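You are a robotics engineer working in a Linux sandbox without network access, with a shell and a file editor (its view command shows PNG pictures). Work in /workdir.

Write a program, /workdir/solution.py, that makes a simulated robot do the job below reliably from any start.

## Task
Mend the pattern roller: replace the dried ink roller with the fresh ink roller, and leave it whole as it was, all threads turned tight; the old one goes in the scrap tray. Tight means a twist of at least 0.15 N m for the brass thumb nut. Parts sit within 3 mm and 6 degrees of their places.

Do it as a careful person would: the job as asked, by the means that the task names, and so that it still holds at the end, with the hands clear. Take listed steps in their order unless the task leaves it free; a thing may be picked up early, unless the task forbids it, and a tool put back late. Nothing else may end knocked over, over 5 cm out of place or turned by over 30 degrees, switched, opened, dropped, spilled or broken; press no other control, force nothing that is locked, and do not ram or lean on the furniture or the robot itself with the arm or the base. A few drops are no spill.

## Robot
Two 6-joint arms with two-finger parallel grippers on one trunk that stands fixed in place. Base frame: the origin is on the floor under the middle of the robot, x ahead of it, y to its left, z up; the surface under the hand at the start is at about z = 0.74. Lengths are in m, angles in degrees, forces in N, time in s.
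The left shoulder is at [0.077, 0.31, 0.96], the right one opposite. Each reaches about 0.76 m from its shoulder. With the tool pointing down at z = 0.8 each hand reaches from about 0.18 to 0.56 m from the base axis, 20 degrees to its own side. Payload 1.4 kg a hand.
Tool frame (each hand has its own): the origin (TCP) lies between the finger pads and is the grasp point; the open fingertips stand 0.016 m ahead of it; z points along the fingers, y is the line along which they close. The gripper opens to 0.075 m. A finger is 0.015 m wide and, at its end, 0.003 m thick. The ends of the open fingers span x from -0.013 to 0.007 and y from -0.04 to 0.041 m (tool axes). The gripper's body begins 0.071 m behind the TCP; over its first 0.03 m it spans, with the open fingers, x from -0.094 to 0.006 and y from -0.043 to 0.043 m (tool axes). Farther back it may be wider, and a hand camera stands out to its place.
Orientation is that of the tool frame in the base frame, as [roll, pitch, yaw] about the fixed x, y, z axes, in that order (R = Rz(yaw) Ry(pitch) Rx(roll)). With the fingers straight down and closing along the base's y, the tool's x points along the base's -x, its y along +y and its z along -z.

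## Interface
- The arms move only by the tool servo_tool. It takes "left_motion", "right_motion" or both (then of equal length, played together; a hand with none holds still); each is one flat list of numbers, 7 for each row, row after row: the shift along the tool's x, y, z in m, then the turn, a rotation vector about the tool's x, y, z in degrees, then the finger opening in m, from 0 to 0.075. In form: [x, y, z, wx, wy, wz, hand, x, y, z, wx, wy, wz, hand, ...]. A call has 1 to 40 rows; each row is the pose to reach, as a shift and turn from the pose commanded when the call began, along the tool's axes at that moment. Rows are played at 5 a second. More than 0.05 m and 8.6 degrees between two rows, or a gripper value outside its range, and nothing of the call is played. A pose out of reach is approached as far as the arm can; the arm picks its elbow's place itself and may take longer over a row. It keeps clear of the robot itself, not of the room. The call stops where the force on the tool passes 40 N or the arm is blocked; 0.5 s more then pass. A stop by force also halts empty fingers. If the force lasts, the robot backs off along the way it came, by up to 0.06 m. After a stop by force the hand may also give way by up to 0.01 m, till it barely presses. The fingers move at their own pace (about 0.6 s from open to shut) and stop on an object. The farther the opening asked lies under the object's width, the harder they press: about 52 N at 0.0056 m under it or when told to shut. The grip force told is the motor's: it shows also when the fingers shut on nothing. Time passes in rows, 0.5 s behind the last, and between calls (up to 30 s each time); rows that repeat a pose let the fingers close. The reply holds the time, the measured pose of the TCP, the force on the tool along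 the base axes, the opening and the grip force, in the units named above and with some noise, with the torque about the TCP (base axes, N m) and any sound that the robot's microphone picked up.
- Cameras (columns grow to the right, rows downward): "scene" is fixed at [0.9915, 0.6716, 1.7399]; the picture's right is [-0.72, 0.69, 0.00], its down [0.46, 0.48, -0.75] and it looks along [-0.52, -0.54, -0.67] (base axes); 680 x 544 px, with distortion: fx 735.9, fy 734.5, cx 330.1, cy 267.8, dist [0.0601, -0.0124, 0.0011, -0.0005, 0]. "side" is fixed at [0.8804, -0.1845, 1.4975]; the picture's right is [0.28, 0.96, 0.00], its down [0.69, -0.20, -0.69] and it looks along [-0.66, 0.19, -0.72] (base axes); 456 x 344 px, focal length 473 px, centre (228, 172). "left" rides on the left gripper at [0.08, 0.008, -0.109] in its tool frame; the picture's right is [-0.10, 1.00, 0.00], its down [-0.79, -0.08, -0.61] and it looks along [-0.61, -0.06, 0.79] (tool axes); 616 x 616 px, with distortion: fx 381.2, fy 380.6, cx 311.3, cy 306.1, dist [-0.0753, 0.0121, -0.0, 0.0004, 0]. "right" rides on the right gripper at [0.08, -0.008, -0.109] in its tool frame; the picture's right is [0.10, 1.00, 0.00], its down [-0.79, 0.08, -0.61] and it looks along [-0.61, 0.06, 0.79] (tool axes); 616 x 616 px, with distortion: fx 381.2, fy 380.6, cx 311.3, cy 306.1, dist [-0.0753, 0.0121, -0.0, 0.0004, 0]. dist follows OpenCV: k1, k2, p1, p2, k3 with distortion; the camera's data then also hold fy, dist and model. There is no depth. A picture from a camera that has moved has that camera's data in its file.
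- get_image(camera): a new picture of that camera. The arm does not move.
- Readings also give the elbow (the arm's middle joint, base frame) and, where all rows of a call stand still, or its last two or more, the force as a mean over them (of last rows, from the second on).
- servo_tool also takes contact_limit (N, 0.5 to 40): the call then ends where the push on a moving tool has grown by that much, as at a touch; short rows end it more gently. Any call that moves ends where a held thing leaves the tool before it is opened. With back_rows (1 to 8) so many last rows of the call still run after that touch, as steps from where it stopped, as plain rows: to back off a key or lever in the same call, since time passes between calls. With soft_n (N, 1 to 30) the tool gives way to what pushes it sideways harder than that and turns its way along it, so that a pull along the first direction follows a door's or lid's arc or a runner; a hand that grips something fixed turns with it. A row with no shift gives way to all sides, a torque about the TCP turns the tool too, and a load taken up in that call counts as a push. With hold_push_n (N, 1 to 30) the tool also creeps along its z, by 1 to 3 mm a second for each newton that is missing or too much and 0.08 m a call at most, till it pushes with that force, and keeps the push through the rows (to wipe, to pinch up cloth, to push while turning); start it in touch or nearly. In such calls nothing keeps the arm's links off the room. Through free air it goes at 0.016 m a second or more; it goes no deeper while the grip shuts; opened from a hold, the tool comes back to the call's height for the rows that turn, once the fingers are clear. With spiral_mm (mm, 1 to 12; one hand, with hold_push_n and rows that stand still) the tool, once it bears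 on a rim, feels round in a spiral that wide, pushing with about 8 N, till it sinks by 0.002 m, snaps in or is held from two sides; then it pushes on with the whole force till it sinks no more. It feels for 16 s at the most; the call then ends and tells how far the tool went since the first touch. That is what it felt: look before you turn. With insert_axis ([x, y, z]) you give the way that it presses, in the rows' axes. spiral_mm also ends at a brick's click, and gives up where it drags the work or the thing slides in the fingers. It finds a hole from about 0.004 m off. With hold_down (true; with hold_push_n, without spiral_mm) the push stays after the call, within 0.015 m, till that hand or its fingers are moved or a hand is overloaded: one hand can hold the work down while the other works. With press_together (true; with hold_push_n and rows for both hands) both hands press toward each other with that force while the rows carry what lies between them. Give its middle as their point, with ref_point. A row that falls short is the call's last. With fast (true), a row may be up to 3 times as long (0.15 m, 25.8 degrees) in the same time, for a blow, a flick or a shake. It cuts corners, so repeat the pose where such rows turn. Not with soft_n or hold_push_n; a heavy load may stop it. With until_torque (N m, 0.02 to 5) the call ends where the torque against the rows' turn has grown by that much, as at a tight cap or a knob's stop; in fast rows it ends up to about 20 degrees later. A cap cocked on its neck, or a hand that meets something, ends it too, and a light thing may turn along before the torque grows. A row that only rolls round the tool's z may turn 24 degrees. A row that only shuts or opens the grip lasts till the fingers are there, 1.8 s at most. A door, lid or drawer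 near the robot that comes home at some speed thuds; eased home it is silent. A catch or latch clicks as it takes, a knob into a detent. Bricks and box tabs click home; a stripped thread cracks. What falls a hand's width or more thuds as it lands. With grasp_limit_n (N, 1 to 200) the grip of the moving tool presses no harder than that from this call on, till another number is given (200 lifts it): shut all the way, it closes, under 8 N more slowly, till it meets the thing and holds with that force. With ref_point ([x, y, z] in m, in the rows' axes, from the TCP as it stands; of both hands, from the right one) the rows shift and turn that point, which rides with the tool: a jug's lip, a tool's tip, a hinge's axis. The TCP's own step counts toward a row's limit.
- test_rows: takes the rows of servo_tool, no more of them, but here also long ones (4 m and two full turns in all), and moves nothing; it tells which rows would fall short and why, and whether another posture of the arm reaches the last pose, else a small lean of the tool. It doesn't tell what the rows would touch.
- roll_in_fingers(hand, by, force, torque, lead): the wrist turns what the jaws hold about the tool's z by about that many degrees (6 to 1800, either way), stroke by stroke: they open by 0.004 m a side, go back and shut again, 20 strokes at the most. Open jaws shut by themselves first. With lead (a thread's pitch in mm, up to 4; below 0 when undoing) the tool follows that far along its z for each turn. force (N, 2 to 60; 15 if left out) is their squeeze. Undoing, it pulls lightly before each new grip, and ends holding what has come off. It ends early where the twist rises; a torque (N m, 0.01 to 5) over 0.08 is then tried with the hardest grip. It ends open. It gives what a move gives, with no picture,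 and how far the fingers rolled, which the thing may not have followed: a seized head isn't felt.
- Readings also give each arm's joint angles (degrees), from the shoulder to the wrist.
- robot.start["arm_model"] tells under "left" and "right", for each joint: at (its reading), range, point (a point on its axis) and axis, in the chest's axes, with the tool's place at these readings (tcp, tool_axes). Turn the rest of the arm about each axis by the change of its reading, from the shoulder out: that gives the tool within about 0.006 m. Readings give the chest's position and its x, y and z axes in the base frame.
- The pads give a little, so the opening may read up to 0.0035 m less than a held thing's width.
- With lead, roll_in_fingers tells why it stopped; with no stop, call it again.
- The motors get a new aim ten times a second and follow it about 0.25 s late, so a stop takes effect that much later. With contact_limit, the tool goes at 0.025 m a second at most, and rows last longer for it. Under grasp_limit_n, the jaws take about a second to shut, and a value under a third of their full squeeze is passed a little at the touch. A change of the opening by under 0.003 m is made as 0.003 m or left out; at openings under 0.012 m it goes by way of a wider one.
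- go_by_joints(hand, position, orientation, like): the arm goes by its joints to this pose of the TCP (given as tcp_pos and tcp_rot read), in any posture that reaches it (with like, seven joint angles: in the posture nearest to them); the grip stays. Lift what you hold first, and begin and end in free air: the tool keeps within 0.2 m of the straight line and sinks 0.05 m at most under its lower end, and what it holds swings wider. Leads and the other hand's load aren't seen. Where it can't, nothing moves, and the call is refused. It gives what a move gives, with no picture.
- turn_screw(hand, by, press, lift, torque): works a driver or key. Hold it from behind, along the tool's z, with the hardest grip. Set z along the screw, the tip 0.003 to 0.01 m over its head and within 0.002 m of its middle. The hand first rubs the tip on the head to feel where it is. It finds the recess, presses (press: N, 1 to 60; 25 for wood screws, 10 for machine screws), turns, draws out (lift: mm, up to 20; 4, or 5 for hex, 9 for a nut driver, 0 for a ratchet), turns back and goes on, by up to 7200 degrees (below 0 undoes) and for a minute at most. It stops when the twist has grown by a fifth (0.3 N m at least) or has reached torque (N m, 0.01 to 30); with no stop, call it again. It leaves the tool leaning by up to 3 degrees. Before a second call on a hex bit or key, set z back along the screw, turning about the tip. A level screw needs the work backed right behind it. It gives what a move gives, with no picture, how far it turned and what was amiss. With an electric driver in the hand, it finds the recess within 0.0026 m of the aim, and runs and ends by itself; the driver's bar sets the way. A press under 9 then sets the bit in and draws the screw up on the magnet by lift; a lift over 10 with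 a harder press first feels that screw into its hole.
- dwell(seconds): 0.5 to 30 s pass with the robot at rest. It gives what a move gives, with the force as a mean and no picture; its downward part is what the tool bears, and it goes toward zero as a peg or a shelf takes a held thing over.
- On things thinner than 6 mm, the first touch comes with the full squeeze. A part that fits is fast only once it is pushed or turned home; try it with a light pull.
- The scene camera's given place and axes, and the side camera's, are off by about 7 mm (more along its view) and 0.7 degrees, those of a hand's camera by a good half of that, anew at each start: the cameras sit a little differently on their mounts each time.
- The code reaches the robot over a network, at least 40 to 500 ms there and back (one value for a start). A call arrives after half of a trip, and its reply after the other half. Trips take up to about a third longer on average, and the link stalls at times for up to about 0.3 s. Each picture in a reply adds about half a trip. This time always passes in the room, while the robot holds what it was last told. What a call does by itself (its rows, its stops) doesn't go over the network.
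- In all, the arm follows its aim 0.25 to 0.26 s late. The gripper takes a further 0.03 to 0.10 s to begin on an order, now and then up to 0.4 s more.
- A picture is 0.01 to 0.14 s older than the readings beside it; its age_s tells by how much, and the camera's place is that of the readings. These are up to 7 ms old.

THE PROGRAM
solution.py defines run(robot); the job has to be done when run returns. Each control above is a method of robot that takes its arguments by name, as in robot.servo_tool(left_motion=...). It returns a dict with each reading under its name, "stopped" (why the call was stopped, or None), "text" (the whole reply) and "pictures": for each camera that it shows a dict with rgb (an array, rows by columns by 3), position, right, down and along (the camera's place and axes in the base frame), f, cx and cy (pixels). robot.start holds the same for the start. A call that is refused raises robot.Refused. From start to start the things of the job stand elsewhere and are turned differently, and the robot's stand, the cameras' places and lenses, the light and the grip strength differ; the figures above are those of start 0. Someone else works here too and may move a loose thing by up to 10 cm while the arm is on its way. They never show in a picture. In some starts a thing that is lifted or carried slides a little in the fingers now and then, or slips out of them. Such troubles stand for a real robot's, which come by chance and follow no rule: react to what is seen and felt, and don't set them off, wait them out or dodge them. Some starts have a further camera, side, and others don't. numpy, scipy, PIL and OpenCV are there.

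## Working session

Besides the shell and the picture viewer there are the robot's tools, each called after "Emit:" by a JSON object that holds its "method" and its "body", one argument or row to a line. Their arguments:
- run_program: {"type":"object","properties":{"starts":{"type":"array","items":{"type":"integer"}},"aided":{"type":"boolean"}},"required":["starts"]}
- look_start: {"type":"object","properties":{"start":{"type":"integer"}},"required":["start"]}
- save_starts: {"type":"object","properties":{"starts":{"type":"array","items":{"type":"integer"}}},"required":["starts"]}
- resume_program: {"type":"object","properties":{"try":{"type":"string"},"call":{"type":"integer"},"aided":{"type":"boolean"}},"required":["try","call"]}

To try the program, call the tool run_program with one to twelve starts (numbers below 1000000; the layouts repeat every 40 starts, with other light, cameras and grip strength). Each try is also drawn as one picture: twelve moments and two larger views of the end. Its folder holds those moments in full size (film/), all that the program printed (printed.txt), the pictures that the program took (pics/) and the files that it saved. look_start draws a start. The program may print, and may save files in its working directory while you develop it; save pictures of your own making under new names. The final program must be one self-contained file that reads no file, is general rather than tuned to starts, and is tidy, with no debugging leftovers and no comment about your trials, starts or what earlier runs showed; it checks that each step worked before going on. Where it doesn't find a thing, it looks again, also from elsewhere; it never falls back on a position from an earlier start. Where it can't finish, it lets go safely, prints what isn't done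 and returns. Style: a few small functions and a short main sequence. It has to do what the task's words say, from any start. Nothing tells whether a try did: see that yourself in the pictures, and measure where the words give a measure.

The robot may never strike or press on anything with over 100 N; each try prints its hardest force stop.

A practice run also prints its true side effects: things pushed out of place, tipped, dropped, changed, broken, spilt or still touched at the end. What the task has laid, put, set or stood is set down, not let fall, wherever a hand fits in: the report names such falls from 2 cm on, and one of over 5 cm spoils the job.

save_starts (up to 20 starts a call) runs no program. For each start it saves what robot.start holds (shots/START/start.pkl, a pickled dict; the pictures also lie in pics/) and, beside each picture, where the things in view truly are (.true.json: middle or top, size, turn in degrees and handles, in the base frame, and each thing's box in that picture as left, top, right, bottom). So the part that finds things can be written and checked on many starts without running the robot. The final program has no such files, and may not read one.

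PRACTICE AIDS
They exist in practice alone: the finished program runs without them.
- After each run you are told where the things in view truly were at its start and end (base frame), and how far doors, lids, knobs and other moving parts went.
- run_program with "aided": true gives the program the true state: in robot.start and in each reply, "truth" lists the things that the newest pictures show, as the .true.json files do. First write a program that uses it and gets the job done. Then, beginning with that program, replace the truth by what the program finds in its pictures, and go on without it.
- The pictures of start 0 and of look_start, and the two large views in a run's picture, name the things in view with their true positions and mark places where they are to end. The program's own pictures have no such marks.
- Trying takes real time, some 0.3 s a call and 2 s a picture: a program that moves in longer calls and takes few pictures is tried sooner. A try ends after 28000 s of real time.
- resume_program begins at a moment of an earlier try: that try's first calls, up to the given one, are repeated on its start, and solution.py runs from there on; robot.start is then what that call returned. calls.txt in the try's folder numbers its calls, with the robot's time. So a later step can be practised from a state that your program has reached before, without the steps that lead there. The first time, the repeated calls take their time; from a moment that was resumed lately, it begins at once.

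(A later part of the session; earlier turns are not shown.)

```bash
cd /workdir; cat dev/p_job.py
```

```text
# ---------------------------------------------------------------- moving about and looking

LOOKOUTS = np.array([[-6, 0, 0], [-6, -16, 0], [-6, 16, 0], [-18, -10, 0], [-18, 10, 0], [6, -10, 0], [6, 10, 0],
                     [-8, -32, 0], [-8, 28, 0]]) / 100


def travel(bench, hand, goal):
    """Takes the hand, and what it holds, to a pose, by way of its home if need be; the other hand makes room."""
    for other in bench.hands:
        if other is not hand and norm(gap(other.home, other.place)[:3]) > 0.04:
            cross(bench, other, other.home)
    return cross(bench, hand, goal) or cross(bench, hand, hand.home) and cross(bench, hand, goal)


def cross(bench, hand, goal):
    """Goes to a pose by the lowest way that clears all things on the bench; False if the hand didn't get there."""
    relief, points = Relief(bench.places()), gripper(hand.opening, hand.grip)
    if hand.load:
        points = np.vstack([points, apply(hand.hold, SHAPES[hand.load][0].cloud)])
    heights = [apply(end, PINCH)[2] for end in (hand.place, goal)]
    start, end = raised(hand.place, -heights[0]), raised(goal, -heights[1])
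    level = 7 * MM - min(relief.over(apply(between(start, end, share), points), 10) for share in np.linspace(0, 1, 40))
    level, speed = level + 15 * MM * (not hand.load), 0.1 if hand.load else 0.2
    if heights[0] < level:
        hand.go(raised(start, level), speed=speed, rest=0)
    if heights[1] >= level:
        return hand.go(goal, speed=speed, rest=4)
    return hand.go(raised(end, level), speed=speed, rest=2) and hand.go(goal, speed=0.06, rest=4)


def meet(bench, hand):
    """Shows a hand the board and returns where its camera sees it."""
    for point in np.vstack([[-0.05, 0, 0], LOOKOUTS]):
        place = choose_view(bench, point, [hand])[1]
        if place is not None:
            travel(bench, hand, place)
            board = find_board(hand.view(), 0) if hand.calibrate() else None
            if board is not None:
                return board
    raise Trouble(f"the {hand.side} hand's camera can't make out the pattern roller")


def begin(bench):
    """Finds the board, and how far each hand truly is from where its motors read."""
    found = (find_board(Picture(bench.robot.start["pictures"][name]), bench.work[2, 3]) for name in bench.cameras)
    board = next((place for place in found if place is not None), None)
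    if board is None:
        board = bench.work @ meet(bench, bench.hands[1])
    bench.work = standing([*board[:2, 3], bench.work[2, 3]], bearing(board[:3, 0]))
    for hand in bench.hands:
        board = meet(bench, hand)
        hand.error, hand.checked = gap(inv(board) @ hand.place, hand.read), hand.read
        picture = bench.look(hand)
        for name in ("fresh", "tray"):
            if not bench.track(picture, name):
                bench.spot(picture, name)


def survey(bench):
    """Looks from afar whether the things that were loose from the start have been moved."""
    picture = bench.overlook("scene")
    for name in {"fresh", "tray"} - set(bench.mounted):
        before = bench.loose.get(name)
        if (bench.track(picture, name) or bench.spot(picture, name)) and before is not None:
            if norm(gap(bench.loose[name], before)[:3]) < 20 * MM:
                bench.loose[name] = before


def clues(bench, name, last):
    """Where to look for a thing: where it was, where the fixed cameras show it, and all round."""
    yield last
    for camera in bench.cameras:
        if bench.spot(bench.overlook(camera), name):
            yield bench.loose.pop(name)[:3, 3]
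    yield from LOOKOUTS


def seek(bench, name):
    """Forgets where a thing was and looks for it from above."""
    last = bench.places().get(name, pose(LOOKOUTS[0]))[:3, 3]
    bench.loose.pop(name, None)
    bench.mounted.pop(name, None)
    for point in clues(bench, name, last):
        hand, place = choose_view(bench, point * [1, 1, 0], [hand for hand in bench.hands if hand.load] or bench.hands)
        if hand:
            travel(bench, hand, place)
            picture = bench.look(hand)
            if name in SEATS and on_frame(last) and bench.seated(picture, name) or bench.spot(picture, name):
                return
    raise Trouble(f"the {TITLES[name]} is nowhere to be seen")


def confirm(bench, hand, name):
    """Looks where a thing has come to rest."""
    picture = bench.look(hand)
    if not (on_frame(bench.places()[name][:3, 3]) and bench.seated(picture, name) or bench.track(picture, name)):
        seek(bench, name)


# ---------------------------------------------------------------- taking and putting

TITLES = {"nut": "thumb nut", "plate": "side plate", "old": "dried roller", "fresh": "fresh roller", "tray": "scrap tray"}
SQUEEZE = {"nut": 25, "plate": 30, "old": 20, "fresh": 20}
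ENTRY = {"nut": 58 * MM, "plate": 56 * MM, "old": 56.5 * MM, "fresh": 56.5 * MM}
PLACES = {**SEATS, "nut": raised(SEATS["nut"], THREAD)}


def missing(bench, picture, name):
    """Whether a loose thing is not where it was, though that place is in plain view."""
    if name not in bench.loose or bench.track(picture, name):
        return False
    return not bench.hidden(picture.place, bench.loose[name][None, :3, 3], bench.places(name, "board"))


def approach(bench, name, plan):
    """Brings the open fingers round a thing in steps, looking at each; False if it isn't as planned."""
    hand, relief, planned = plan.hand, Relief(bench.places(name)), bench.places()[name]
    hand.grip = width_of(name, 7 * MM)
    take = grasp(name, planned, plan.way, relief)[0]
    if not travel(bench, hand, raised(take, 40 * MM)):
        return False
    for height in (2 * HALF[name][2] + 8 * MM, 0, None):
        if missing(bench, bench.look(hand), name) and height is not None:
            seek(bench, name)
            return False
        last, (take, depth) = take, grasp(name, bench.places()[name], plan.way, relief)
        change, tipped = gap(take, last), abs(tilt_of(bench.places()[name]) - tilt_of(planned))
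        if norm(change[:3]) > 15 * MM or norm(change[3:]) > 20 * DEG or tipped > 12 or min(depth, hand.spare(take)) < 0:
            note('   replan',mmdeg(change),tipped,depth*1000,hand.spare(take))  #D
            return False
        if height is not None and not hand.go(raised(take, height), speed=0.025, contact_limit=12):
            hand.rise(30 * MM)
            return False
    hand.settle(take, 1.3 * MM, 4)
    return True


def comes_free(bench, hand):
    """Lifts the load a little; False, and it is lowered again, if the frame comes up with it."""
    frame, start, point, heights = bench.frame, hand.aim, inv(bench.frame) @ hand.place @ hand.hold, []
    for _ in range(6):
        bench.look(hand, LIFT)
        heights.append([(hand.place @ hand.hold)[2, 3], (bench.frame @ point)[2, 3]])
        rise, lift = np.subtract(heights[-1], heights[0])
        note('   lifted?',np.array([0,rise,lift])*1000,truth(bench,hand.load),truth(bench,'frame'))  #D
        if rise > 3.5 * MM:
            break
        hand.rise(4 * MM, speed=0.02, rest=2)
    bench.frame, free = frame, lift < max(rise / 2, 1.5 * MM)
    if not free:
        hand.steer(raised(start, -1 * MM), speed=0.01)
    return free


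def pick(bench, name, plan):
    """Shuts the fingers on a thing and lifts it off its pins; False if that failed."""
    hand = plan.hand
    hand.set_grip(0, SQUEEZE[name])
    note('gripped',name,*ft(hand))  #D
    if not hand.holds(name):
        return False
    bench.track(bench.look(hand), name)
    place = bench.places()[name]
    hand.load, hand.hold = name, inv(hand.place) @ place
    note('hold',name,mmdeg(gap(place,pose(apply(hand.place,PINCH))))[:3])  #D
    bench.mounted.pop(name, None)
    bench.loose.pop(name, None)
    if on_frame(place[:3, 3]):
        if not comes_free(bench, hand):
            return False
        hand.rise(ENTRY[name] + 6 * MM - (hand.place @ hand.hold)[2, 3], speed=0.025, rest=0)
    return True


def release(hand, name):
    """Opens the fingers and lifts them clear; what they held is taken to lie where it is."""
    if hand.load:
        hand.bench.loose[name], hand.load = upended(name, hand.place @ hand.hold), None
    hand.set_grip(width_of(name, 5 * MM))
    hand.rise(35 * MM, speed=0.05)


def carry(bench, plan, goal, height):
    """Brings the load over its goal and looks."""
    hand = plan.hand
    travel(bench, hand, raised(carrying(hand.load, hand.hold, plan.put, goal), height))
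    return bench.look(hand)


def set_down(bench, name, plan):
    """Lowers the load onto its goal till it touches."""
    hand = plan.hand
    carry(bench, plan, plan.goal, 25 * MM)
    put = carrying(name, hand.hold, plan.put, plan.goal)
    hand.go(raised(put, 8 * MM), speed=0.03, rest=1, contact_limit=8)
    for push in (4, 6, 9):
        hand.go(raised(put, -6 * MM), speed=0.012, rest=2, contact_limit=push)
        note('down',show(hand.place@hand.hold),(hand.place - put)[2, 3]*1000,truth(bench,name))  #D
        if (hand.place - put)[2, 3] < 3 * MM:
            break
    return True


def tray_floor(bench):
    return pose(bench.loose["tray"][:3, 3] + UP * 5 * MM)


def lay_in_tray(bench, name, plan):
    for _ in range(4):
        goal = tray_floor(bench)
        if not bench.track(carry(bench, plan, goal, 25 * MM), "tray"):
            seek(bench, "tray")
        elif norm(gap(tray_floor(bench), goal)[:3]) < 15 * MM:
            return set_down(bench, name, plan._replace(goal=tray_floor(bench)))
    return False


def true_seat(bench, picture, name):
    """A part's seat, moved to where the picture shows its post."""
    if name not in POSTS:
        return PLACES[name]
    post = Fit(picture, [([(POSTS[name], bench.frame)], bench.frame, spread(0.5, 0.5, 0, 0, 0, 0))], 0,
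               placed(bench.places("frame")))
    note('post',post.match,post.seen,mmdeg(gap(post.motions[0]@bench.frame,bench.frame))[:2])  #D
    return inv(bench.frame) @ (post.motions[0] if post.match > 0.5 else HERE) @ bench.frame @ PLACES[name]


def lower(bench, hand, offsets):
    """Lowers the load while it makes headway, as the joints' friction may feel like a touch; True once it is home."""
    for count in range(4):
        before = offsets()[:, 2].max()
        hand.rise(-before - 6 * MM, speed=0.012, contact_limit=9 if count else 6)
        bench.look(hand)
        height = offsets()[:, 2].max()
        note('lowered',offsets()[0]*1000,offsets()[1]*1000,*ft(hand),truth(bench,hand.load),truth(bench,'frame'))  #D
        if height < 1.2 * MM or count and before - height < 1 * MM:
            break
    return height < 2 * MM


def slide_on(bench, name, plan):
    """Lines the load up with its pins by the hand's camera and lowers it onto them; False if it won't go."""
    hand, lead = plan.hand, UP * (ENTRY[name] + 3 * MM - PLACES[name][2, 3])
    seat = true_seat(bench, carry(bench, plan, bench.frame @ PLACES[name], lead[2] + 11 * MM), name)
    holes = np.array([[0, y * (name == "plate"), -HALF[name][2]] for y in (STUD * MM, WHEEL * MM)])

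    def miss():
        return gap(pose(lead) @ carrying(name, hand.hold, plan.put, bench.frame @ seat), hand.place)

    def offsets():
        return apply(hand.place @ hand.hold, holes) - apply(bench.frame @ seat, holes)

    aim = shifted(hand.aim, miss())
    for count in range(1, 21):
        if norm(gap(aim, hand.aim)[:3]) > 40 * MM or norm(gap(aim, hand.aim)[3:]) > 20 * DEG:
            break
        hand.swoop(aim)
        bench.look(hand)
        note('  align',mmdeg(miss()),norm((offsets() - lead)[:, :2], axis=1)*1000,truth(bench,hand.load))  #D
        aim = shifted(aim, miss() * max(1 / count, 0.4))
        if norm((offsets() - lead)[:, :2], axis=1).max() < (0.6 + 0.05 * count) * MM:
            if lower(bench, hand, offsets):
                return True
            shift = np.clip(lead[:2] - offsets()[:, :2].mean(0) / 2, -0.9 * MM, 0.9 * MM) - lead[:2]
            lead[:2] += shift
            aim = pose([*shift, 0]) @ aim
            hand.rise(lead[2] - offsets()[:, 2].min(), speed=0.02, rest=0)
    return False


def move(bench, name, plan, put):
    """Picks a thing, puts it and lets go; what won't go to its goal is put back."""
    origin = bench.places()[name]
    try:
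        if pick(bench, name, plan):
            back = plan._replace(put=plan.hand.place, goal=origin)
            if not put(bench, name, plan):
                set_down(bench, name, back)
    except Slip:
        note('SLIP',name,truth(bench,name))  #D
        print(f"The {TITLES[name]} slipped out of the fingers.")
    release(plan.hand, name)
    confirm(bench, plan.hand, name)


def deliver(bench, name, goals, put, done):
    """Takes a thing to one of its goals, by way of the board if need be, till it is seen to be there."""
    if name not in bench.places():
        seek(bench, name)
    tried = []
    for _ in range(15):
        if done():
            return
        if name == "nut" and name in bench.mounted and not unscrew(bench):
            continue
        survey(bench)
        upright = tilt_of(bench.places()[name]) < 6
        direct = choose(bench, name, goals(), tried) if upright or put is not slide_on else None
        plan = direct or choose(bench, name, resting_places(bench, name), tried)
        if plan is None:
            seek(bench, name)
            continue
        tried.append(plan)
        if approach(bench, name, plan):
            move(bench, name, plan, put if direct else set_down)
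    if not done():
        raise Trouble(f"the {TITLES[name]} could not be brought to its place")


def set_aside(bench, name):
    deliver(bench, name, lambda: resting_places(bench, name), set_down,
            lambda: name in bench.loose and not on_frame(bench.loose[name][:3, 3]))


def scrap(bench, name):
    def in_tray():
        if "tray" not in bench.loose:
            seek(bench, "tray")
        return (abs(apply(inv(bench.loose["tray"]), bench.places()[name][:3, 3])) < [30 * MM, 30 * MM, 14 * MM]).all()

    deliver(bench, name, lambda: [tray_floor(bench)], lay_in_tray, in_tray)


def mount(bench, name):
    deliver(bench, name, lambda: [bench.frame @ PLACES[name]], slide_on, lambda: name in bench.mounted)


# ---------------------------------------------------------------- the thumb nut

HARDEST = 200
TIGHT, AIMED = 0.15, 0.27


def nut_height(bench):
    """How far the nut stands above its seat, in mm and so in turns."""
    return (bench.places()["nut"] - SEATS["nut"])[2, 3] / MM


class Winder:
    """The hand that turns the nut, in strokes between two yaws; its error is measured along the stroke."""

    def __init__(self, bench):
        self.bench, self.errors = bench, {}
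        self.hand, self.lean, (self.low, self.high) = choose_strokes(bench)

    def place(self, yaw, height=0.0):
        middle = self.bench.places()["nut"][:3, 3]
        place = tool(middle, yaw, self.lean)
        return raised(place, height + middle[2] - 2.8 * MM - apply(place, FINGER)[:, 2].min())

    def error(self, yaw):
        yaws, errors = zip(*sorted(self.errors.items()))
        return np.array([np.interp(yaw, yaws, values) for values in np.transpose(errors)])

    def look(self, yaw):
        self.bench.look(self.hand)
        self.errors[yaw] = self.hand.error

    def swing(self, end, height=0.0, rest=0, **options):
        """Turns the hand about the nut."""
        hand, start = self.hand, yaw_of(shifted(self.hand.aim, self.hand.error))
        yaws = np.linspace(start, end, 2 + int(abs(end - start) // (20 if options.get("fast") else 7.5)))
        free = hand.play([shifted(self.place(yaw, height), -self.error(yaw)) for yaw in [*yaws[1:], *[end] * rest]],
                         **options)
        hand.error = self.error(yaw_of(hand.place))
        return free

    def reach(self, *yaws):
        """Comes down over the nut with open fingers, and turns through these yaws, looking at each."""
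        self.hand.grip = width_of("nut", 9 * MM)
        if not travel(self.bench, self.hand, self.place(yaws[0], 30 * MM)):
            raise Trouble("the hand can't get over the thumb nut")
        self.look(yaws[0])
        self.hand.go(self.place(yaws[0], 10 * MM), speed=0.04)
        for yaw in yaws:
            self.swing(yaw, 10 * MM, rest=2)
            self.look(yaw)

    def grip(self, yaw, squeeze):
        self.hand.go(self.place(yaw), speed=0.025, rest=2)
        self.hand.settle(self.place(yaw), 1.8 * MM, 2)
        self.hand.set_grip(0, squeeze)
        return self.hand.holds("nut")

    def swing_back(self, yaw):
        self.swing(yaw, 1.5 * MM, rest=3, fast=True)
        self.look(yaw)

    def leave(self):
        """Lifts the open fingers and looks; True if the nut is on its stud."""
        self.hand.rise(25 * MM, speed=0.05)
        confirm(self.bench, self.hand, "nut")
        return "nut" in self.bench.mounted

    def wind(self, turns):
        """Turns the nut in strokes, up or, till it bears, down; True if it is then still on its stud."""
        bench, hand = self.bench, self.hand
        strokes = int(np.ceil(abs(turns) * 360 / (self.high - self.low)))
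        start = self.low if turns > 0 else self.high
        end = start + turns * 360 / strokes
        self.reach(*np.linspace(end, start, 4))
        note('errors',*[mmdeg(e).round(1) for y,e in sorted(self.errors.items())])  #D
        for count in range(strokes):
            if count:
                self.swing_back(start)
            held = self.grip(start, HARDEST if turns > 0 else 25)
            before = ft(hand)  #D
            free = held and self.swing(end, **({} if turns > 0 else {"until_torque": TIGHT}))
            height = nut_height(bench) + (yaw_of(hand.place) - start) / 360
            note('stroke',yaw_of(hand.place),*before,'->',*ft(hand),height,truth(bench,'nut'))  #D
            bench.mounted["nut"] = raised(SEATS["nut"], np.clip(height * MM, 0, THREAD))
            done = not hand.holds("nut") or turns < 0 and not free and height < 1.5
            hand.set_grip(width_of("nut", 9 * MM))
            if done:
                break
        return self.leave()

    def twists(self, span, height=0.0):
        """Turns clockwise in small steps and gives the torque after each."""
        for yaw in np.arange(self.high - 3, max(self.low, self.high - span), -3):
            self.swing(yaw, height, rest=2)
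            note('  twist',float(yaw),yaw_of(self.hand.place),*ft(self.hand))  #D
            yield self.hand.torque

    def tighten(self):
        """Turns the seated nut on with the hardest grip; returns the twist it bore, less the joints' friction."""
        self.reach(self.high)
        friction, best = max(np.mean(list(self.twists(21, 4 * MM))[1:]), 0), 0
        for _ in range(3):
            self.swing_back(self.high)
            readings = [0, 0]
            for torque in self.twists(120) if self.grip(self.high, HARDEST) else ():
                readings.append(torque - friction)
                best = max(best, np.mean(readings[-3:]))
                if best > AIMED:
                    break
            self.hand.set_grip(width_of("nut", 9 * MM))
            if best > AIMED:
                break
        note('tight',friction,best,nut_height(self.bench))  #D
        return best * self.leave()


def unscrew(bench):
    """Winds the nut off its thread; True if it is then seen to ride high on the stud."""
    return Winder(bench).wind(THREAD / MM + 0.6 - nut_height(bench)) and nut_height(bench) > 3.5


def fasten(bench):
    """Puts the nut on, winds it down and tightens it; it is put on anew if it doesn't take its thread."""
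    for _ in range(5):
        mount(bench, "nut")
        winder = Winder(bench)
        if not winder.wind(-nut_height(bench) - 1.5):
            continue
        if nut_height(bench) > 4:
            set_aside(bench, "nut")
            continue
        twist_borne = winder.tighten()
        print(f"The thumb nut bears a twist of {twist_borne:.2f} N m.")
        if twist_borne > 1.4 * TIGHT:
            return
    raise Trouble("the thumb nut is not tight")


# ---------------------------------------------------------------- the job

def inspect(bench):
    """A last look at the side plate and into the tray."""
    hand, place = choose_view(bench, np.array([0, -30 * MM, 0]), bench.hands)
    travel(bench, hand, place)
    if not bench.seated(bench.look(hand), "plate"):
        raise Trouble("the side plate does not sit in its place")
    seek(bench, "tray")
    if not bench.track(bench.look(min(bench.hands, key=lambda hand: norm(hand.place[:2, 3]))), "old"):
        seek(bench, "old")
    scrap(bench, "old")


def withdraw(bench):
    """Sets down whatever is still held and takes the hands away."""
    for hand in bench.hands:
        with suppress(Slip):
            if hand.load:
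                hand.rise(TABLE - (hand.place @ hand.hold)[2, 3], speed=0.02, contact_limit=5)
        if hand.opening < 35 * MM:
            release(hand, hand.load or "plate")
        cross(bench, hand, hand.home)


def run(robot):
    bench = Bench(robot)
    try:
        begin(bench)
        set_aside(bench, "nut")
        set_aside(bench, "plate")
        scrap(bench, "old")
        mount(bench, "fresh")
        mount(bench, "plate")
        fasten(bench)
        inspect(bench)
        print("The pattern roller is mended and the dried roller lies in the scrap tray.")
    except (Trouble, robot.Refused) as trouble:
        print(f"Not finished: {trouble}.")
    withdraw(bench)
```

```bash
cd /workdir; cat dev/p_geom.py dev/p_hand.py
```

```text
from collections import namedtuple
from contextlib import suppress
from operator import itemgetter

import cv2
import numpy as np
from scipy.ndimage import gaussian_filter1d
from scipy.spatial import ConvexHull
from scipy.spatial.transform import Rotation

MM = 0.001
DEG = np.pi / 180
UP = np.array([0.0, 0.0, 1.0])
HERE = np.eye(4)
inv = np.linalg.inv
norm = np.linalg.norm
first = itemgetter(0)


class Trouble(Exception):
    """A step that can't be finished."""


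class Slip(Exception):
    """The load has left the fingers."""


# ---------------------------------------------------------------- poses

def turn(vector):
    return cv2.Rodrigues(np.asarray(vector, float))[0]


def turn_of(matrix):
    return Rotation.from_matrix(matrix[:3, :3]).as_rotvec()


def pose(place=(0, 0, 0), axes=np.eye(3)):
    matrix = np.eye(4)
    matrix[:3, :3], matrix[:3, 3] = axes, place
    return matrix


def standing(place, yaw=0.0, tilt=0.0):
    return pose(place, turn(UP * yaw * DEG) @ turn([0, tilt * DEG, 0]))


def apply(matrix, points):
    return np.asarray(points) @ matrix[:3, :3].T + matrix[:3, 3]


def twist(step, pivot):
    """The motion that shifts by step[:3] and turns by step[3:], in the axes of the pivot pose."""
    return pivot @ pose(step[:3], turn(step[3:])) @ inv(pivot)


def shifted(place, step):
    return pose(place[:3, 3] + step[:3], turn(step[3:]) @ place[:3, :3])


def gap(goal, now):
    """The step by which one pose is shifted to another."""
    return np.r_[goal[:3, 3] - now[:3, 3], turn_of(goal[:3, :3] @ now[:3, :3].T)]


def raised(place, height):
    return pose(UP * height) @ place


def bearing(vector):
    return np.arctan2(vector[1], vector[0]) / DEG


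def tilt_of(place):
    return np.arccos(min(abs(place[2, 2]), 1)) / DEG


def spread(*values):
    """Expected errors: three shifts in mm and three turns in degrees."""
    return np.array(values) * np.repeat([MM, DEG], 3)


# ---------------------------------------------------------------- the hands

JOINTS = [0, 1, 3, 4, 5, 6]
MOUNTS = {"left": pose([0.08, 0.008, -0.1094], turn(np.array([-28.43, -31.38, 91.76]) * DEG)),
          "right": pose([0.08, -0.008, -0.1094], turn(np.array([-30.56, -27.73, 81.09]) * DEG))}
FINGER = np.array([(-32.09, 1.14, -16.14), (-17.22, 0.13, 0.37), (-4.6, 0.15, 14.4), (5.81, 0.17, 14.34),
                   (6.42, 2.71, 14.49), (6.64, 7.55, -13.21), (6.76, 20.94, -45.44),
                   (7, 30, -65), (-45, 2, -60), (-6, 0, 16), (-6, 3, 16), (6.5, 0, 16), (6.5, 3, 16)]) * MM
FINGER_CLOUD = Solid(FINGER).cloud
BODY_CLOUD = np.vstack([Solid(box(-94, 8, -50, 50, -130, -68)).cloud,
                        apply(MOUNTS["left"], Solid(box(-24, 24, -24, 24, -26, 4)).cloud)])
PINCH = np.array([-1, 0, 9.5]) * MM


def tool(point, yaw, lean):
    """The tool's pose with the pinch at this point; it leans about the line the fingers close along."""
    axes = standing(point, yaw, -lean)[:3, :3] @ np.diag([-1.0, 1, -1])
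    return pose(point - axes @ PINCH, axes)


def yaw_of(place):
    return bearing(np.cross(place[:3, 1], UP))


def fingers(opening, points=FINGER):
    return [(points + [0, opening / 2, 0]) * [1, sign, 1] for sign in (1, -1)]


def width_of(name, play=0.0):
    return 2 * (HALF[name][0] + play)


def gripper(*openings):
    return np.vstack([BODY_CLOUD, *(part for opening in openings for part in fingers(opening, FINGER_CLOUD))])


def between(start, end, share):
    """A pose on the straight way between two, with the hand never turned through its back."""
    swing = UP * (yaw_of(end) - yaw_of(start)) * DEG
    rest = turn_of(turn(-swing) @ end[:3, :3] @ start[:3, :3].T)
    axes = turn(swing * share) @ turn(rest * share) @ start[:3, :3]
    return pose(apply(start, PINCH) * (1 - share) + apply(end, PINCH) * share - axes @ PINCH, axes)


class FingerEdge:
    """A finger's outline as the hand's camera sees it."""
    paint, weight, hollow = DARK, 1.0, True

    def __init__(self, points):
        self.points = points[:7][::-1] if points[0, 1] > 0 else points[:7]

    def rim(self, place, eye):
        return np.c_[0:6, 1:7]


class Linkage:
    """One arm's joints, for telling what it reaches; the hand is never rolled fully backwards."""

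    def __init__(self, start, side):
        model = start["arm_model"][side]
        chest = pose(start["chest position"], np.transpose(start["chest axes"]))
        self.rest, self.range = np.radians(model["at"])[JOINTS], np.radians(model["range"])[JOINTS]
        self.range[-1, 0] += 15 * DEG
        self.points = apply(chest, np.array(model["point"])[JOINTS])
        self.axes = np.array(model["axis"])[JOINTS] @ chest[:3, :3].T
        self.axes /= norm(self.axes, axis=1)[:, None]
        self.tool = chest @ pose(model["tcp"], Rotation.from_matrix(np.transpose(model["tool_axes"])).as_matrix())

    def forward(self, angles):
        motion, axes, points = HERE, [], []
        for axis, point, angle in zip(self.axes, self.points, angles - self.rest):
            axes.append(motion[:3, :3] @ axis)
            points.append(apply(motion, point))
            motion = motion @ twist(np.r_[0, 0, 0, axis * angle], pose(point))
        place = motion @ self.tool
        return place, np.c_[np.cross(axes, place[:3, 3] - points), axes].T

    def spare(self, goal):
        """Degrees left to the nearest joint limit or to a stretched elbow; below 0 if out of reach."""
        angles, scale = self.rest, np.repeat([1, 0.2], 3)
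        for _ in range(14):
            place, slopes = self.forward(angles)
            miss, slopes = gap(goal, place) * scale, slopes * scale[:, None]
            if norm(miss) < 0.3 * MM:
                room = np.r_[angles - self.range[:, 0], self.range[:, 1] - angles] / DEG
                return min(room.min(), (angles[2] / DEG - 25) / 2)
            step = np.linalg.solve(slopes.T @ slopes + 1e-4 * np.eye(6), slopes.T @ miss)
            angles = np.clip(angles + step * min(1, 0.6 / abs(step).max()), *self.range.T)
        return -1.0


class Hand:
    """One hand. `read` is its pose by the motors, `error` what its camera adds to that, `aim` its command."""

    def __init__(self, bench, side):
        self.bench, self.robot, self.side, self.reply = bench, bench.robot, side, bench.robot.start
        self.linkage = Linkage(self.reply, side)
        self.mount, self.error = MOUNTS[side], np.zeros(6)
        self.sent, self.grip, self.checked = bench.work @ self.read, self.opening, None
        self.load, self.hold = None, HERE

    @property
    def read(self):
        axes = Rotation.from_euler("xyz", self.reply[self.side + "_tcp_rot"], degrees=True).as_matrix()
        return inv(self.bench.work) @ pose(self.reply[self.side + "_tcp_pos"], axes)

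    @property
    def place(self):
        return shifted(self.read, self.error)

    @property
    def aim(self):
        return inv(self.bench.work) @ self.sent

    @property
    def home(self):
        return inv(self.bench.work) @ tool(np.array([0.24, 0.4 if self.side == "left" else -0.4, 0.96]), 0, 0)

    @property
    def opening(self):
        return min(self.reply[self.side + "_opening"], 0.075)

    @property
    def torque(self):
        return self.reply[self.side + "_wrist_torque"][2]

    def holds(self, name):
        return -4.5 * MM < self.opening - width_of(name) < 3.5 * MM

    def command(self, place):
        return shifted(place, -self.error)

    def spare(self, place):
        return self.linkage.spare(self.bench.work @ self.command(place))

    def play(self, aims, **options):
        """Runs the command through these poses; False if the call was cut short or the hand stayed behind."""
        rows = []
        for aim in aims:
            step = inv(self.aim) @ aim
            rows += [*step[:3, 3], *turn_of(step) / DEG, self.grip]
        self.reply = self.robot.servo_tool(**{self.side + "_motion": [float(v) for v in rows]}, **options)
        short = self.reply["stopped"] or any("out of reach" in key for key in self.reply)
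        aim = self.read if short else aims[-1]
        if "row's line" in str(short):
            path = [self.aim, *aims]
            path = [between(a, b, share) for a, b in zip(path, path[1:]) for share in np.linspace(0, 1, 9)]
            aim = min(path, key=lambda place: norm(gap(place, self.read)[:3]))
        self.sent = self.bench.work @ aim
        if short: note('   short',[v[:150] for k,v in self.reply.items() if k=='stopped' and v or 'out of reach' in k],*ft(self))  #D
        if self.load and not self.holds(self.load):
            raise Slip
        return not short and norm(gap(aim, self.read)[:3]) < 20 * MM

    def steer(self, aim, speed=0.1, rest=3, **options):
        """Eases the command along a straight line to this one."""
        step = gap(aim, self.aim)
        angle = max(norm(step[3:]) / DEG, abs(yaw_of(aim) - yaw_of(self.aim)))
        count = int(np.ceil(1.6 * max(norm(step[:3]) * 5 / speed, angle / 7.5, 0.5)))
        shares = (1 - np.cos(np.arange(1, count + 1) * np.pi / count)) / 2
        aims = [between(self.aim, aim, share) for share in shares] + [aim] * rest
        return all(self.play(aims[at:at + 40], **options) for at in range(0, len(aims), 40))

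    def go(self, place, **options):
        return self.steer(self.command(place), **options)

    def rise(self, height, **options):
        return self.steer(raised(self.aim, height), **options)

    def swoop(self, aim):
        """Lifts a little and comes down steadily on this command; joints that start from rest stick and jump."""
        lift = [raised(between(self.aim, aim, share), share * 11 * MM) for share in (0.3, 0.7, 1, 1)]
        self.play(lift + [raised(aim, height * MM) for height in (9.5, 7.5, 5.5, 3.5, 1.5, 0, 0, 0)])

    def settle(self, place, within, tries):
        """Corrects the command till the hand has come to rest near this place."""
        for _ in range(tries):
            miss = gap(place, self.place)
            if norm(miss[:3]) < within and norm(miss[3:]) < 20 * within:
                return
            self.steer(shifted(self.aim, 0.5 * miss))

    def set_grip(self, opening, force=None):
        self.grip = opening
        self.play([self.aim] * (5 if force else 3), **({"grasp_limit_n": force} if force else {}))

    def picture(self):
        picture = Picture(self.robot.get_image(camera=self.side)["pictures"][self.side])
        picture.place = self.mount
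        return picture

    def calibrate(self):
        """Finds how the camera sits on the gripper from the outline of the fingers."""
        edges = [(FingerEdge(points), HERE) for points in fingers(self.opening)]
        fit = Fit(self.picture(), [(edges, self.mount, spread(5, 5, 5, 0.15, 0.15, 0.15))], 36)
        note('calibrate',self.side,fit.match,mmdeg(gap(inv(fit.motions[0]) @ self.mount,self.mount)))  #D
        if fit.match > 0.7:
            self.mount = inv(fit.motions[0]) @ self.mount
        return fit.match > 0.7

    def view(self):
        """A picture placed in the work frame, with the gripper masked out."""
        picture = self.picture()
        for points in fingers(self.opening):
            cv2.fillPoly(picture.free, [picture.pixels(points[:9]).round().astype(np.int32)], 0)
        picture.free[400:] = 0
        picture.free = cv2.erode(picture.free, np.ones((7, 7), np.uint8))
        picture.place = self.place @ self.mount
        return picture
```

```bash
cd /workdir; cat dev/p_model.py dev/p_bench.py; cat dev/devlib.py dev/rec.py
```

```text
# ---------------------------------------------------------------- the things, in the work frame
# Its origin lies on the board's top under the ink roller's axle, y runs from handle to wheel.
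# Shapes are given in mm.

TEAL, PURPLE, RED = np.array([[-1, 0.5, 0.5], [0, -1.2, 1.2], [1, -0.5, -0.5]])
WOOD, BROWN, BRASS = np.array([[1.7, 1.7, -3.4], [1.2, -0.2, -2], [0, 1.2, -1.2]])
WHITE, DARK, SHADE = np.array([[-0.6, 1, 0], [-0.4, -0.4, -0.4], [0, -1, -1]])
MAUVE, FACE = np.array([[-1, -1, 1.3], TEAL, -TEAL]), np.array([TEAL, -SHADE])


def prism(outline, low, high):
    return np.vstack([np.c_[outline, np.full(len(outline), z)] for z in (low, high)]) * MM


def box(x0, x1, y0, y1, low, high):
    return prism([(x0, y0), (x1, y0), (x1, y1), (x0, y1)], low, high)


def arc(radius, x=0, y=0, start=0, end=352.5):
    angles = np.arange(start, end + 1, 7.5) * DEG
    return np.c_[x + radius * np.cos(angles), y + radius * np.sin(angles)]


def lathe(*rings, y=0):
    """A round shape from pairs of radius and height."""
    return np.vstack([prism(arc(radius, 0, y), height - 0.01, height) for radius, height in rings])


def roller(paint):
    body = lathe(*((radius, side * z) for side in (-1, 1) for radius, z in ((14.5, 11.1), (13.3, 12.3), (7, 12.7))))
    return [Solid(body, paint), *(Solid(lathe((radius, z)), colour) for z in (-12.75, 12.75)
                                  for radius, colour in ((7.1, -1.5 * DARK), (4.35, DARK)))]


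BENCH_TOP, TABLE = 0.74, -9 * MM
STUD, WHEEL = -44.7, 43.9
CHEEK = np.vstack([arc(8, 8, 51.7, 0, 90), arc(8, -8, 51.7, 90, 180), arc(16, 0, -48.7, 180, 360)])
SQUARE = np.vstack([arc(12, 30.7 * x, 30.7 * y, start, start + 90)
                    for x, y, start in ((1, 1, 0), (-1, 1, 90), (-1, -1, 180), (1, -1, 270))])
POSTS = {"nut": Solid(lathe((3.1, 36), (3.1, 51), (2, 52.8), y=STUD), -TEAL),
         "fresh": Solid(lathe((4.05, 6), (4.05, 35)), -TEAL)}
SHAPES = {
    "board": [Solid(box(-160, 39.7, -271.2, 168.8, -9, 0), WOOD, 0.3)],
    "stops": [Solid(prism(arc(3.5, -80.3, 119.2), 0, 11), BROWN, 2),
              *(Solid(box(-115.3, -65.5, y, y + 6.7, 0, 7.7), BROWN) for y in (-74.9, 5.4)),
              *(Solid(box(x, x + 7.7, y, y + 17.6, 0, 7.4), BROWN) for x in (-24.4, 16.7) for y in (-55.3, 33.1))],
    "frame": [Solid(lathe((25.2, 33.5), y=WHEEL), WHITE), Solid(lathe((28.5, 8), (28.5, 33), y=WHEEL)),
              Solid(prism(CHEEK, 0, 6), TEAL, 0.5), Solid(prism(CHEEK, 5.9, 6), FACE, 0.5), Solid(box(-13, 13, -58.8, -32.5, 6, 36)),
              Solid(box(-13, 13, -156, -58, 8, 34)), Solid(box(-10, 10, 59, 68, 0, 7.4)), *POSTS.values(),
              *(Solid(lathe((2.5, 34), (2.5, 41.5), (1.5, 43.5), y=y)) for y in (0, WHEEL))],
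    "plate": [Solid(prism(CHEEK, -3, 3), TEAL), Solid(prism(CHEEK, 2.9, 3), FACE),
              *(Solid(lathe((radius, 3), y=y), SHADE, 2) for radius, y in ((3.45, STUD), (3, 0), (3, WHEEL)))],
    "nut": [Solid(lathe((7, -5), (11.1, -3.4), (11.9, -2.6), (11.9, 4.2), (11.1, 5)), BRASS),
            *(Solid(lathe((3.23, z)), DARK) for z in (-5.02, 5.02))],
    "trunk": [Solid(box(-150, 153, -440, 440, -170, -110))],
    "old": roller(MAUVE),
    "fresh": roller(PURPLE),
    "tray": [Solid(np.vstack([prism(SQUARE * 0.95, -12, -11), prism(SQUARE, 8.5, 9.5)]), RED, hollow=True),
             Solid(prism(SQUARE * 0.9, -12, -8)),
             *(Solid(box(*sides, 4, 9.5)) for near in (-42, 38)
               for sides in ((near, near + 4, -35, 35), (-35, 35, near, near + 4)))],
}
# Middle and range of log(r / g), log(b / g) and brightness.
COLOURS = {"plate": ([-1.2, 0, -0.3], [0.55, 0.4, 3]), "nut": ([0.3, -1.1, -0.4], [0.35, 0.42, 3]),
           "old": ([0.1, 0.1, -0.7, 0.05, 0.08, -0.25], [0.18, 0.18, 0.5]), "fresh": ([0.5, 0.9, -1], [0.5, 0.55, 3]),
           "tray": ([1.5, -0.1, -1], [0.55, 0.4, 3])}
HALF = {name: abs(shapes[0].points).max(0) for name, shapes in SHAPES.items()}
SEATS = {"plate": pose(UP * 39 * MM), "nut": pose(np.array([0, STUD, 47.3]) * MM),
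         "old": pose(UP * 21 * MM), "fresh": pose(UP * 21 * MM)}
FIXED = {"board": HERE, "stops": HERE}
ROUND = ("nut", "old", "fresh")
THREAD = 6 * MM


def placed(places):
    return [(solid, place) for name, place in places.items() for solid in SHAPES[name]]


class Relief:
    """The height of all that stands on the bench, on a millimetre grid."""

    def __init__(self, places):
        levels = np.full((1200, 1200), TABLE, np.float32)
        corners = [apply(place, solid.points) for solid, place in placed(places) if not solid.hollow]
        for points in sorted(corners, key=lambda points: points[:, 2].max()):
            cv2.fillConvexPoly(levels, cv2.convexHull(self.cells(points)), points[:, 2].max())
        self.levels = {0: levels}

    @staticmethod
    def cells(points):
        return (points[..., :2] / MM + 600).round().clip(0, 1199).astype(np.int32)

    def over(self, points, margin=0):
        """How high the points stand over what lies within `margin` mm of them."""
        if margin not in self.levels:
            patch = cv2.getStructuringElement(cv2.MORPH_ELLIPSE, (2 * margin + 1, 2 * margin + 1))
            self.levels[margin] = cv2.dilate(self.levels[0], patch)
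        u, v = self.cells(points).T
        return (points[:, 2] - self.levels[margin][v, u]).min()

    def room(self, points):
        """The free space beside the points, in mm."""
        return next((margin for margin in (8, 5, 3, 1) if self.over(points, margin) > 0), 0)


# ---------------------------------------------------------------- finding things

PLAY, LIFT = spread(0.6, 0.8, 0, 0, 0, 0.4), spread(0.3, 0.3, 3, 1.5, 1, 0.3)


def board_guesses(picture, level):
    """Where the work frame may lie, going by patches of the side plate's and the nut's colour."""
    for middle, axis, size in picture.blobs(COLOURS["plate"], level + 33 * MM):
        for yaw in (axis - 90, axis + 90) if 18 * MM < size < 55 * MM else ():
            yield standing(middle, yaw) @ pose(np.array([0, 5, -33]) * MM)
    for middle, _, size in picture.blobs(COLOURS["nut"], level + SEATS["nut"][2, 3]):
        if 3 * MM < size < 10 * MM:
            yield pose(middle - SEATS["nut"][:3, 3])


def find_board(picture, level):
    """The work frame in the picture's own frame, or None."""
    solids, best = placed({**FIXED, "frame": HERE, "plate": SEATS["plate"], "nut": SEATS["nut"]}), (0.5, None)
    for guess in board_guesses(picture, level):
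        reach = int(picture.focus[0] * 0.025 / norm(guess[:3, 3] - picture.place[:3, 3]))
        fit = Fit(picture, [([(solid, guess @ place) for solid, place in solids], guess,
                             spread(10, 10, 5, 2, 2, 5))], reach)
        if fit.seen > 150:
            best = max(best, (fit.match, fit.motions[0] @ guess), key=first)
    note('board',best[0])  #D
    return best[1]


def upended(name, place):
    """The same pose of a thing that is alike both ways up, with its z not pointing down."""
    if place[2, 2] < 0:
        place = place @ standing((0, 0, 0), 0, 180)
    return standing(place[:3, 3], bearing(place[:3, 2]), tilt_of(place)) if name in ROUND else place


def on_frame(point):
    return abs(point[0]) < 32 * MM and -160 * MM < point[1] < 80 * MM


class Bench:
    """What is known of the work: `mounted` parts are placed on the frame, `loose` ones on the bench."""

    def __init__(self, robot):
        self.robot, self.frame, self.loose = robot, HERE, {}
        self.mounted = {name: SEATS[name] for name in ("old", "plate", "nut")}
        self.cameras = [name for name in ("scene", "side") if name in robot.start["pictures"]]
        self.work = pose([0.42, 0, BENCH_TOP - TABLE])
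        self.hands = [Hand(self, side) for side in ("left", "right")]

    def places(self, *without):
        places = {**FIXED, "frame": self.frame, "trunk": inv(self.work) @ pose(self.robot.start["chest position"]),
                  **self.loose, **{name: self.frame @ seat for name, seat in self.mounted.items()}}
        return {name: place for name, place in places.items() if name not in without}

    def hidden(self, eye, points, names=("trunk",)):
        """Whether the things named hide any of these points from a camera at this pose."""
        solids = placed({name: self.places()[name] for name in names})
        return any(solid.hides(place, eye[:3, 3], points).any() for solid, place in solids if not solid.hollow)

    def register(self, picture, pivot, doubt, play):
        """Places the picture by the board and the frame; the frame has some play in its cleats."""
        frame, others = self.places(*FIXED, "trunk", *self.loose, *ROUND), self.places(*FIXED, "frame", "plate")
        for scale in (doubt, 2 * doubt + 1):
            fit = Fit(picture, [(placed(FIXED), pivot, scale * spread(1.5, 1.5, 1.5, 0.5, 0.5, 0.5)),
                                (placed(frame), self.frame, play)], int(8 * scale), placed(others))
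            note('   fit',scale,fit.match,fit.seen)  #D
            if fit.match > 0.55 and fit.seen > 40 and norm(turn_of(fit.motions[0])) < 7 * DEG:
                picture.place, self.frame = inv(fit.motions[0]) @ picture.place, fit.motions[1] @ self.frame
                return True
        return False

    def look(self, hand, play=PLAY):
        """A picture of the hand's camera; it also tells where the hand, the frame and the load are."""
        picture = hand.view()
        if hand.load:
            self.check_load(hand, picture)
        step = gap(hand.read, hand.checked)
        ok = False  #D
        if self.register(picture, hand.place, min(1 + norm(step[:3]) * 15 + norm(step[3:]), 3), play):
            hand.error, hand.checked = gap(picture.place @ inv(hand.mount), hand.read), hand.read
            ok = True  #D
        note('look' if ok else 'BLIND',hand.side,mmdeg(hand.error),'pinch',apply(hand.place,PINCH)*1000,'frame',mmdeg(gap(self.frame,HERE))[[0,1,5]]); keep(self,hand,picture)  #D
        return picture

    def check_load(self, hand, picture):
        """Follows a thing that slides in the fingers, and masks it out of the picture."""
        solids, pivot = placed({hand.load: hand.place @ hand.hold}), hand.place @ pose(PINCH)
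        fits = [Fit(picture, [(solids, pivot, spread(0.5 * scale, 0.4, 0.5 * scale, 0.5, 1.5 * scale, 0.5))], 4 * scale)
                for scale in (1, 6)]
        fit = fits[int(fits[1].match > fits[0].match + 0.05)]
        if fit.match > 0.55:
            hand.hold = inv(hand.place) @ fit.motions[0] @ hand.place @ hand.hold
        note('   load',hand.load,fits[0].match,fits[1].match,fit.seen,mmdeg(gap(inv(pivot)@fit.motions[0]@pivot,HERE)),'tilt',tilt_of(hand.place@hand.hold))  #D
        picture.mask(apply(hand.place @ hand.hold, SHAPES[hand.load][0].points))

    def fit(self, picture, name, guess, doubt, reach=0.0, shown=0.25):
        """How well a thing's outline fits up to `reach` from this guess, and its pose there."""
        reach = int(min(picture.focus[0] * reach / norm(guess[:3, 3] - picture.place[:3, 3]), 40))
        fit = Fit(picture, [(placed({name: guess}), pose(guess[:3, 3]), doubt)], reach,
                  placed(self.places(name, "board")))
        if fit.seen <= 12 or fit.outline.shown < shown:
            return 0, guess
        inside = fit.outline.across(picture.log, np.array([-3.0]))[:, 0]
        mistaken = name in ("old", "fresh") and (np.percentile(inside @ PURPLE, 70) > 0.25) != (name == "fresh")
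        if name in ("old", "fresh") and fit.match>.6: INK.append((name,np.percentile(inside @ PURPLE, 70)))  #D
        return fit.match * (not mistaken), fit.motions[0] @ guess

    def measure(self, picture, name, guess, reach, shown):
        """Fits a loose thing and sets it on its support, level or on its side where it is nearly so."""
        match, place = self.fit(picture, name, guess, spread(6, 6, 4, 8, 8, 10), reach, shown)
        if match < 0.45:
            return 0, place
        place, relief = upended(name, place), Relief(FIXED if name == "tray" else self.places(name))
        middle, rests = place[:3, 3], [(place, 2)]
        if tilt_of(place) < 20:
            rests.insert(0, (standing(middle, bearing(place[:3, 0])), 0))
        if tilt_of(place) > 75 and name in ROUND:
            rests.insert(0, (standing(middle, bearing(place[:3, 2]), 90), 0))
        for rest, sway in rests:
            drop = relief.over(middle + (apply(rest, SHAPES[name][0].cloud) - middle) * [0.7, 0.7, 1])
            if abs(drop) < 13 * MM:
                rest = pose(picture.on_level(picture.pixels(middle), middle[2] - drop)[0], rest[:3, :3])
                firm, rest = self.fit(picture, name, rest, spread(2, 2, 0, sway, sway, 3))
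                if firm > match - (0.25 if sway else 0.12):
                    return max(firm, 0.95 * match), upended(name, rest)
        buried = relief.over(middle[None]) < -5 * MM - HALF[name][2]
        return 0 if buried or drop > 25 * MM else 0.9 * match, place

    def track(self, picture, name):
        """Whether a loose thing is still about where it was; its pose is brought up to date."""
        if name not in self.loose:
            return False
        last = self.loose[name]
        guesses = [last] + [standing(last[:3, 3], bearing(last[:3, 0]))] * int(tilt_of(last) > 20)
        match, place = max((self.measure(picture, name, guess, 8 * MM, 0.25) for guess in guesses), key=first)
        note('   track',name,match,show(place),truth(self,name))  #D
        if match > 0.6:
            self.loose[name] = place
        return match > 0.6

    def spot(self, picture, name):
        """Whether a loose thing shows anywhere in the picture; its pose is brought up to date."""
        best, size = (0.6, None), HALF[name].max()
        blobs = [*picture.blobs(COLOURS[name], HALF[name][2]),
                 *(blob for blob in picture.blobs(COLOURS[name], 45 * MM) if on_frame(blob[0]))]
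        for middle, axis, width in blobs:
            if norm(middle) > 0.5 or not 0.3 * size < width < 1.3 * size:
                continue
            turns = {"plate": [(axis - 90, 0), (axis + 90, 0)], "tray": [(yaw, 0) for yaw in (0, 22, 45, 67)]}
            for yaw, tilt in turns.get(name, [(0, 0)] + [(yaw, 90) for yaw in range(0, 180, 30)]):
                found = self.measure(picture, name, standing(middle, yaw, tilt), 15 * MM, 0.6)
                best = max(best, found, key=first)
        if best[1] is not None:
            self.loose[name] = best[1]
            note('   spot',name,best[0],show(best[1]),truth(self,name))  #D
        return best[1] is not None

    def seated(self, picture, name):
        """Whether a part is on its pins, the nut anywhere on its thread; it then counts as mounted."""
        half = THREAD / 2 * (name == "nut")
        seat = self.frame @ raised(SEATS[name], half)
        match, place = self.fit(picture, name, seat, spread(0.3, 0.3, 2 + half / MM, 0.5, 0.5, 0.3), 3 * MM + half)
        off = gap(place, seat)
        note('   seated',name,match,mmdeg(off),'z',place[2,3]*1000,truth(self,name),truth(self,'frame'))  #D
        if match < 0.55 or norm(off[:2]) > 1.8 * MM or abs(off[2]) > 2 * MM + half or tilt_of(place) > 2.5:
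            return False
        self.loose.pop(name, None)
        self.mounted[name] = raised(SEATS[name], half + np.clip(off[2], -half, half))
        return True

    def overlook(self, camera):
        """A picture of a fixed camera, placed in the work frame."""
        picture = Picture(self.robot.get_image(camera=camera)["pictures"][camera])
        picture.place = inv(self.work) @ picture.place
        self.register(picture, HERE, 3, 0 * PLAY)
        return picture


NAMES={'plate':'side plate','nut':'brass thumb nut','old':'dried ink roller','fresh':'fresh ink roller','tray':'scrap tray','frame':'roller frame'}
def mmdeg(g): return np.r_[g[:3]*1000,g[3:]/DEG]
def show(p): return np.r_[p[:3,3]*1000,bearing(p[:3,0]),tilt_of(p)].round(1)
def ft(h): return np.array(h.reply[h.side+'_ft_force']),np.array(h.reply[h.side+'_wrist_torque']),h.opening*1000,h.reply[h.side+'_gripper_force']
def fmt(a): return ' '.join(np.array2string(x,precision=2,suppress_small=True,max_line_width=200) if isinstance(x,np.ndarray) else ('%.2f'%x if isinstance(x,float) else str(x)) for x in a)
INK=[]


# ---- development only: records every call
import pickle as _pk, time as _tm
_run=run
NOTES=[]; KEPT=[]
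class _Rec:
    def __init__(s,robot): s._r=robot; s.start=robot.start; s.Refused=robot.Refused; s.log=[('start',{},robot.start)]; s.truth=robot.start.get('truth'); s.clock=0
    def __getattr__(s,name):
        f=getattr(s._r,name)
        def call(**kw):
            try: r=f(**kw)
            except s._r.Refused as e: s.log.append((name,kw,e.args)); raise
            s.truth=r.get('truth') or s.truth; s.clock=r.get('clock',s.clock)
            s.log.append((name,kw,{**r,'pictures':{c:{**p,'rgb':None} for c,p in r['pictures'].items()}}))
            for k in r:
                if 'sound' in k or 'hear' in k or 'micro' in k: note('SOUND',k,r[k])
            return r
        return call
_R=[None]
def note(*a): NOTES.append('%3d %3ds '%(len(_R[0].log)-1,_R[0].clock)+fmt(a))
def truth(b,name):
    T={t['name']:t for t in _R[0].truth or []}; t=T.get(NAMES[name])
    if not t: return ''
    if not hasattr(_R[0],'W') or not isinstance(_R[0].__dict__.get('W'),np.ndarray):
        c=[x for x in _R[0].log[0][2].get('truth',[]) if x['name']=='pattern roller board'][0]['centre']; _R[0].W=np.array([c[0]+.06,c[1]+.051,.749])
    return 'T(%d,%d,%d %d/%d)'%(*np.round((t['centre']-_R[0].W)*1000),t['yaw'],t['tilt'])
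def keep(b,h,pic): KEPT.append(dict(call=len(_R[0].log)-1,side=h.side,cam=pic.place,tcp=h.place,read=h.read,mount=h.mount,opening=h.opening,load=h.load,hold=h.hold,frame=b.frame,mounted=dict(b.mounted),loose=dict(b.loose),work=b.work,hands=[{k:v for k,v in x.__dict__.items() if k in('mount','error','sent','grip','checked','load','hold')} for x in b.hands]))
def run(robot):
    _R[0]=r=_Rec(robot); r.W=None; t0=_tm.time()
    try: _run(r)
    finally:
        note('real time',_tm.time()-t0)
        open('notes.txt','w').write('\n'.join(NOTES)+'\n')
        r.log[0]=('start',{},{**robot.start,'pictures':{c:{**p,'rgb':None} for c,p in robot.start['pictures'].items()}})
        _pk.dump(r.log,open('log.pkl','wb')); _pk.dump(KEPT,open('kept.pkl','wb'))
```

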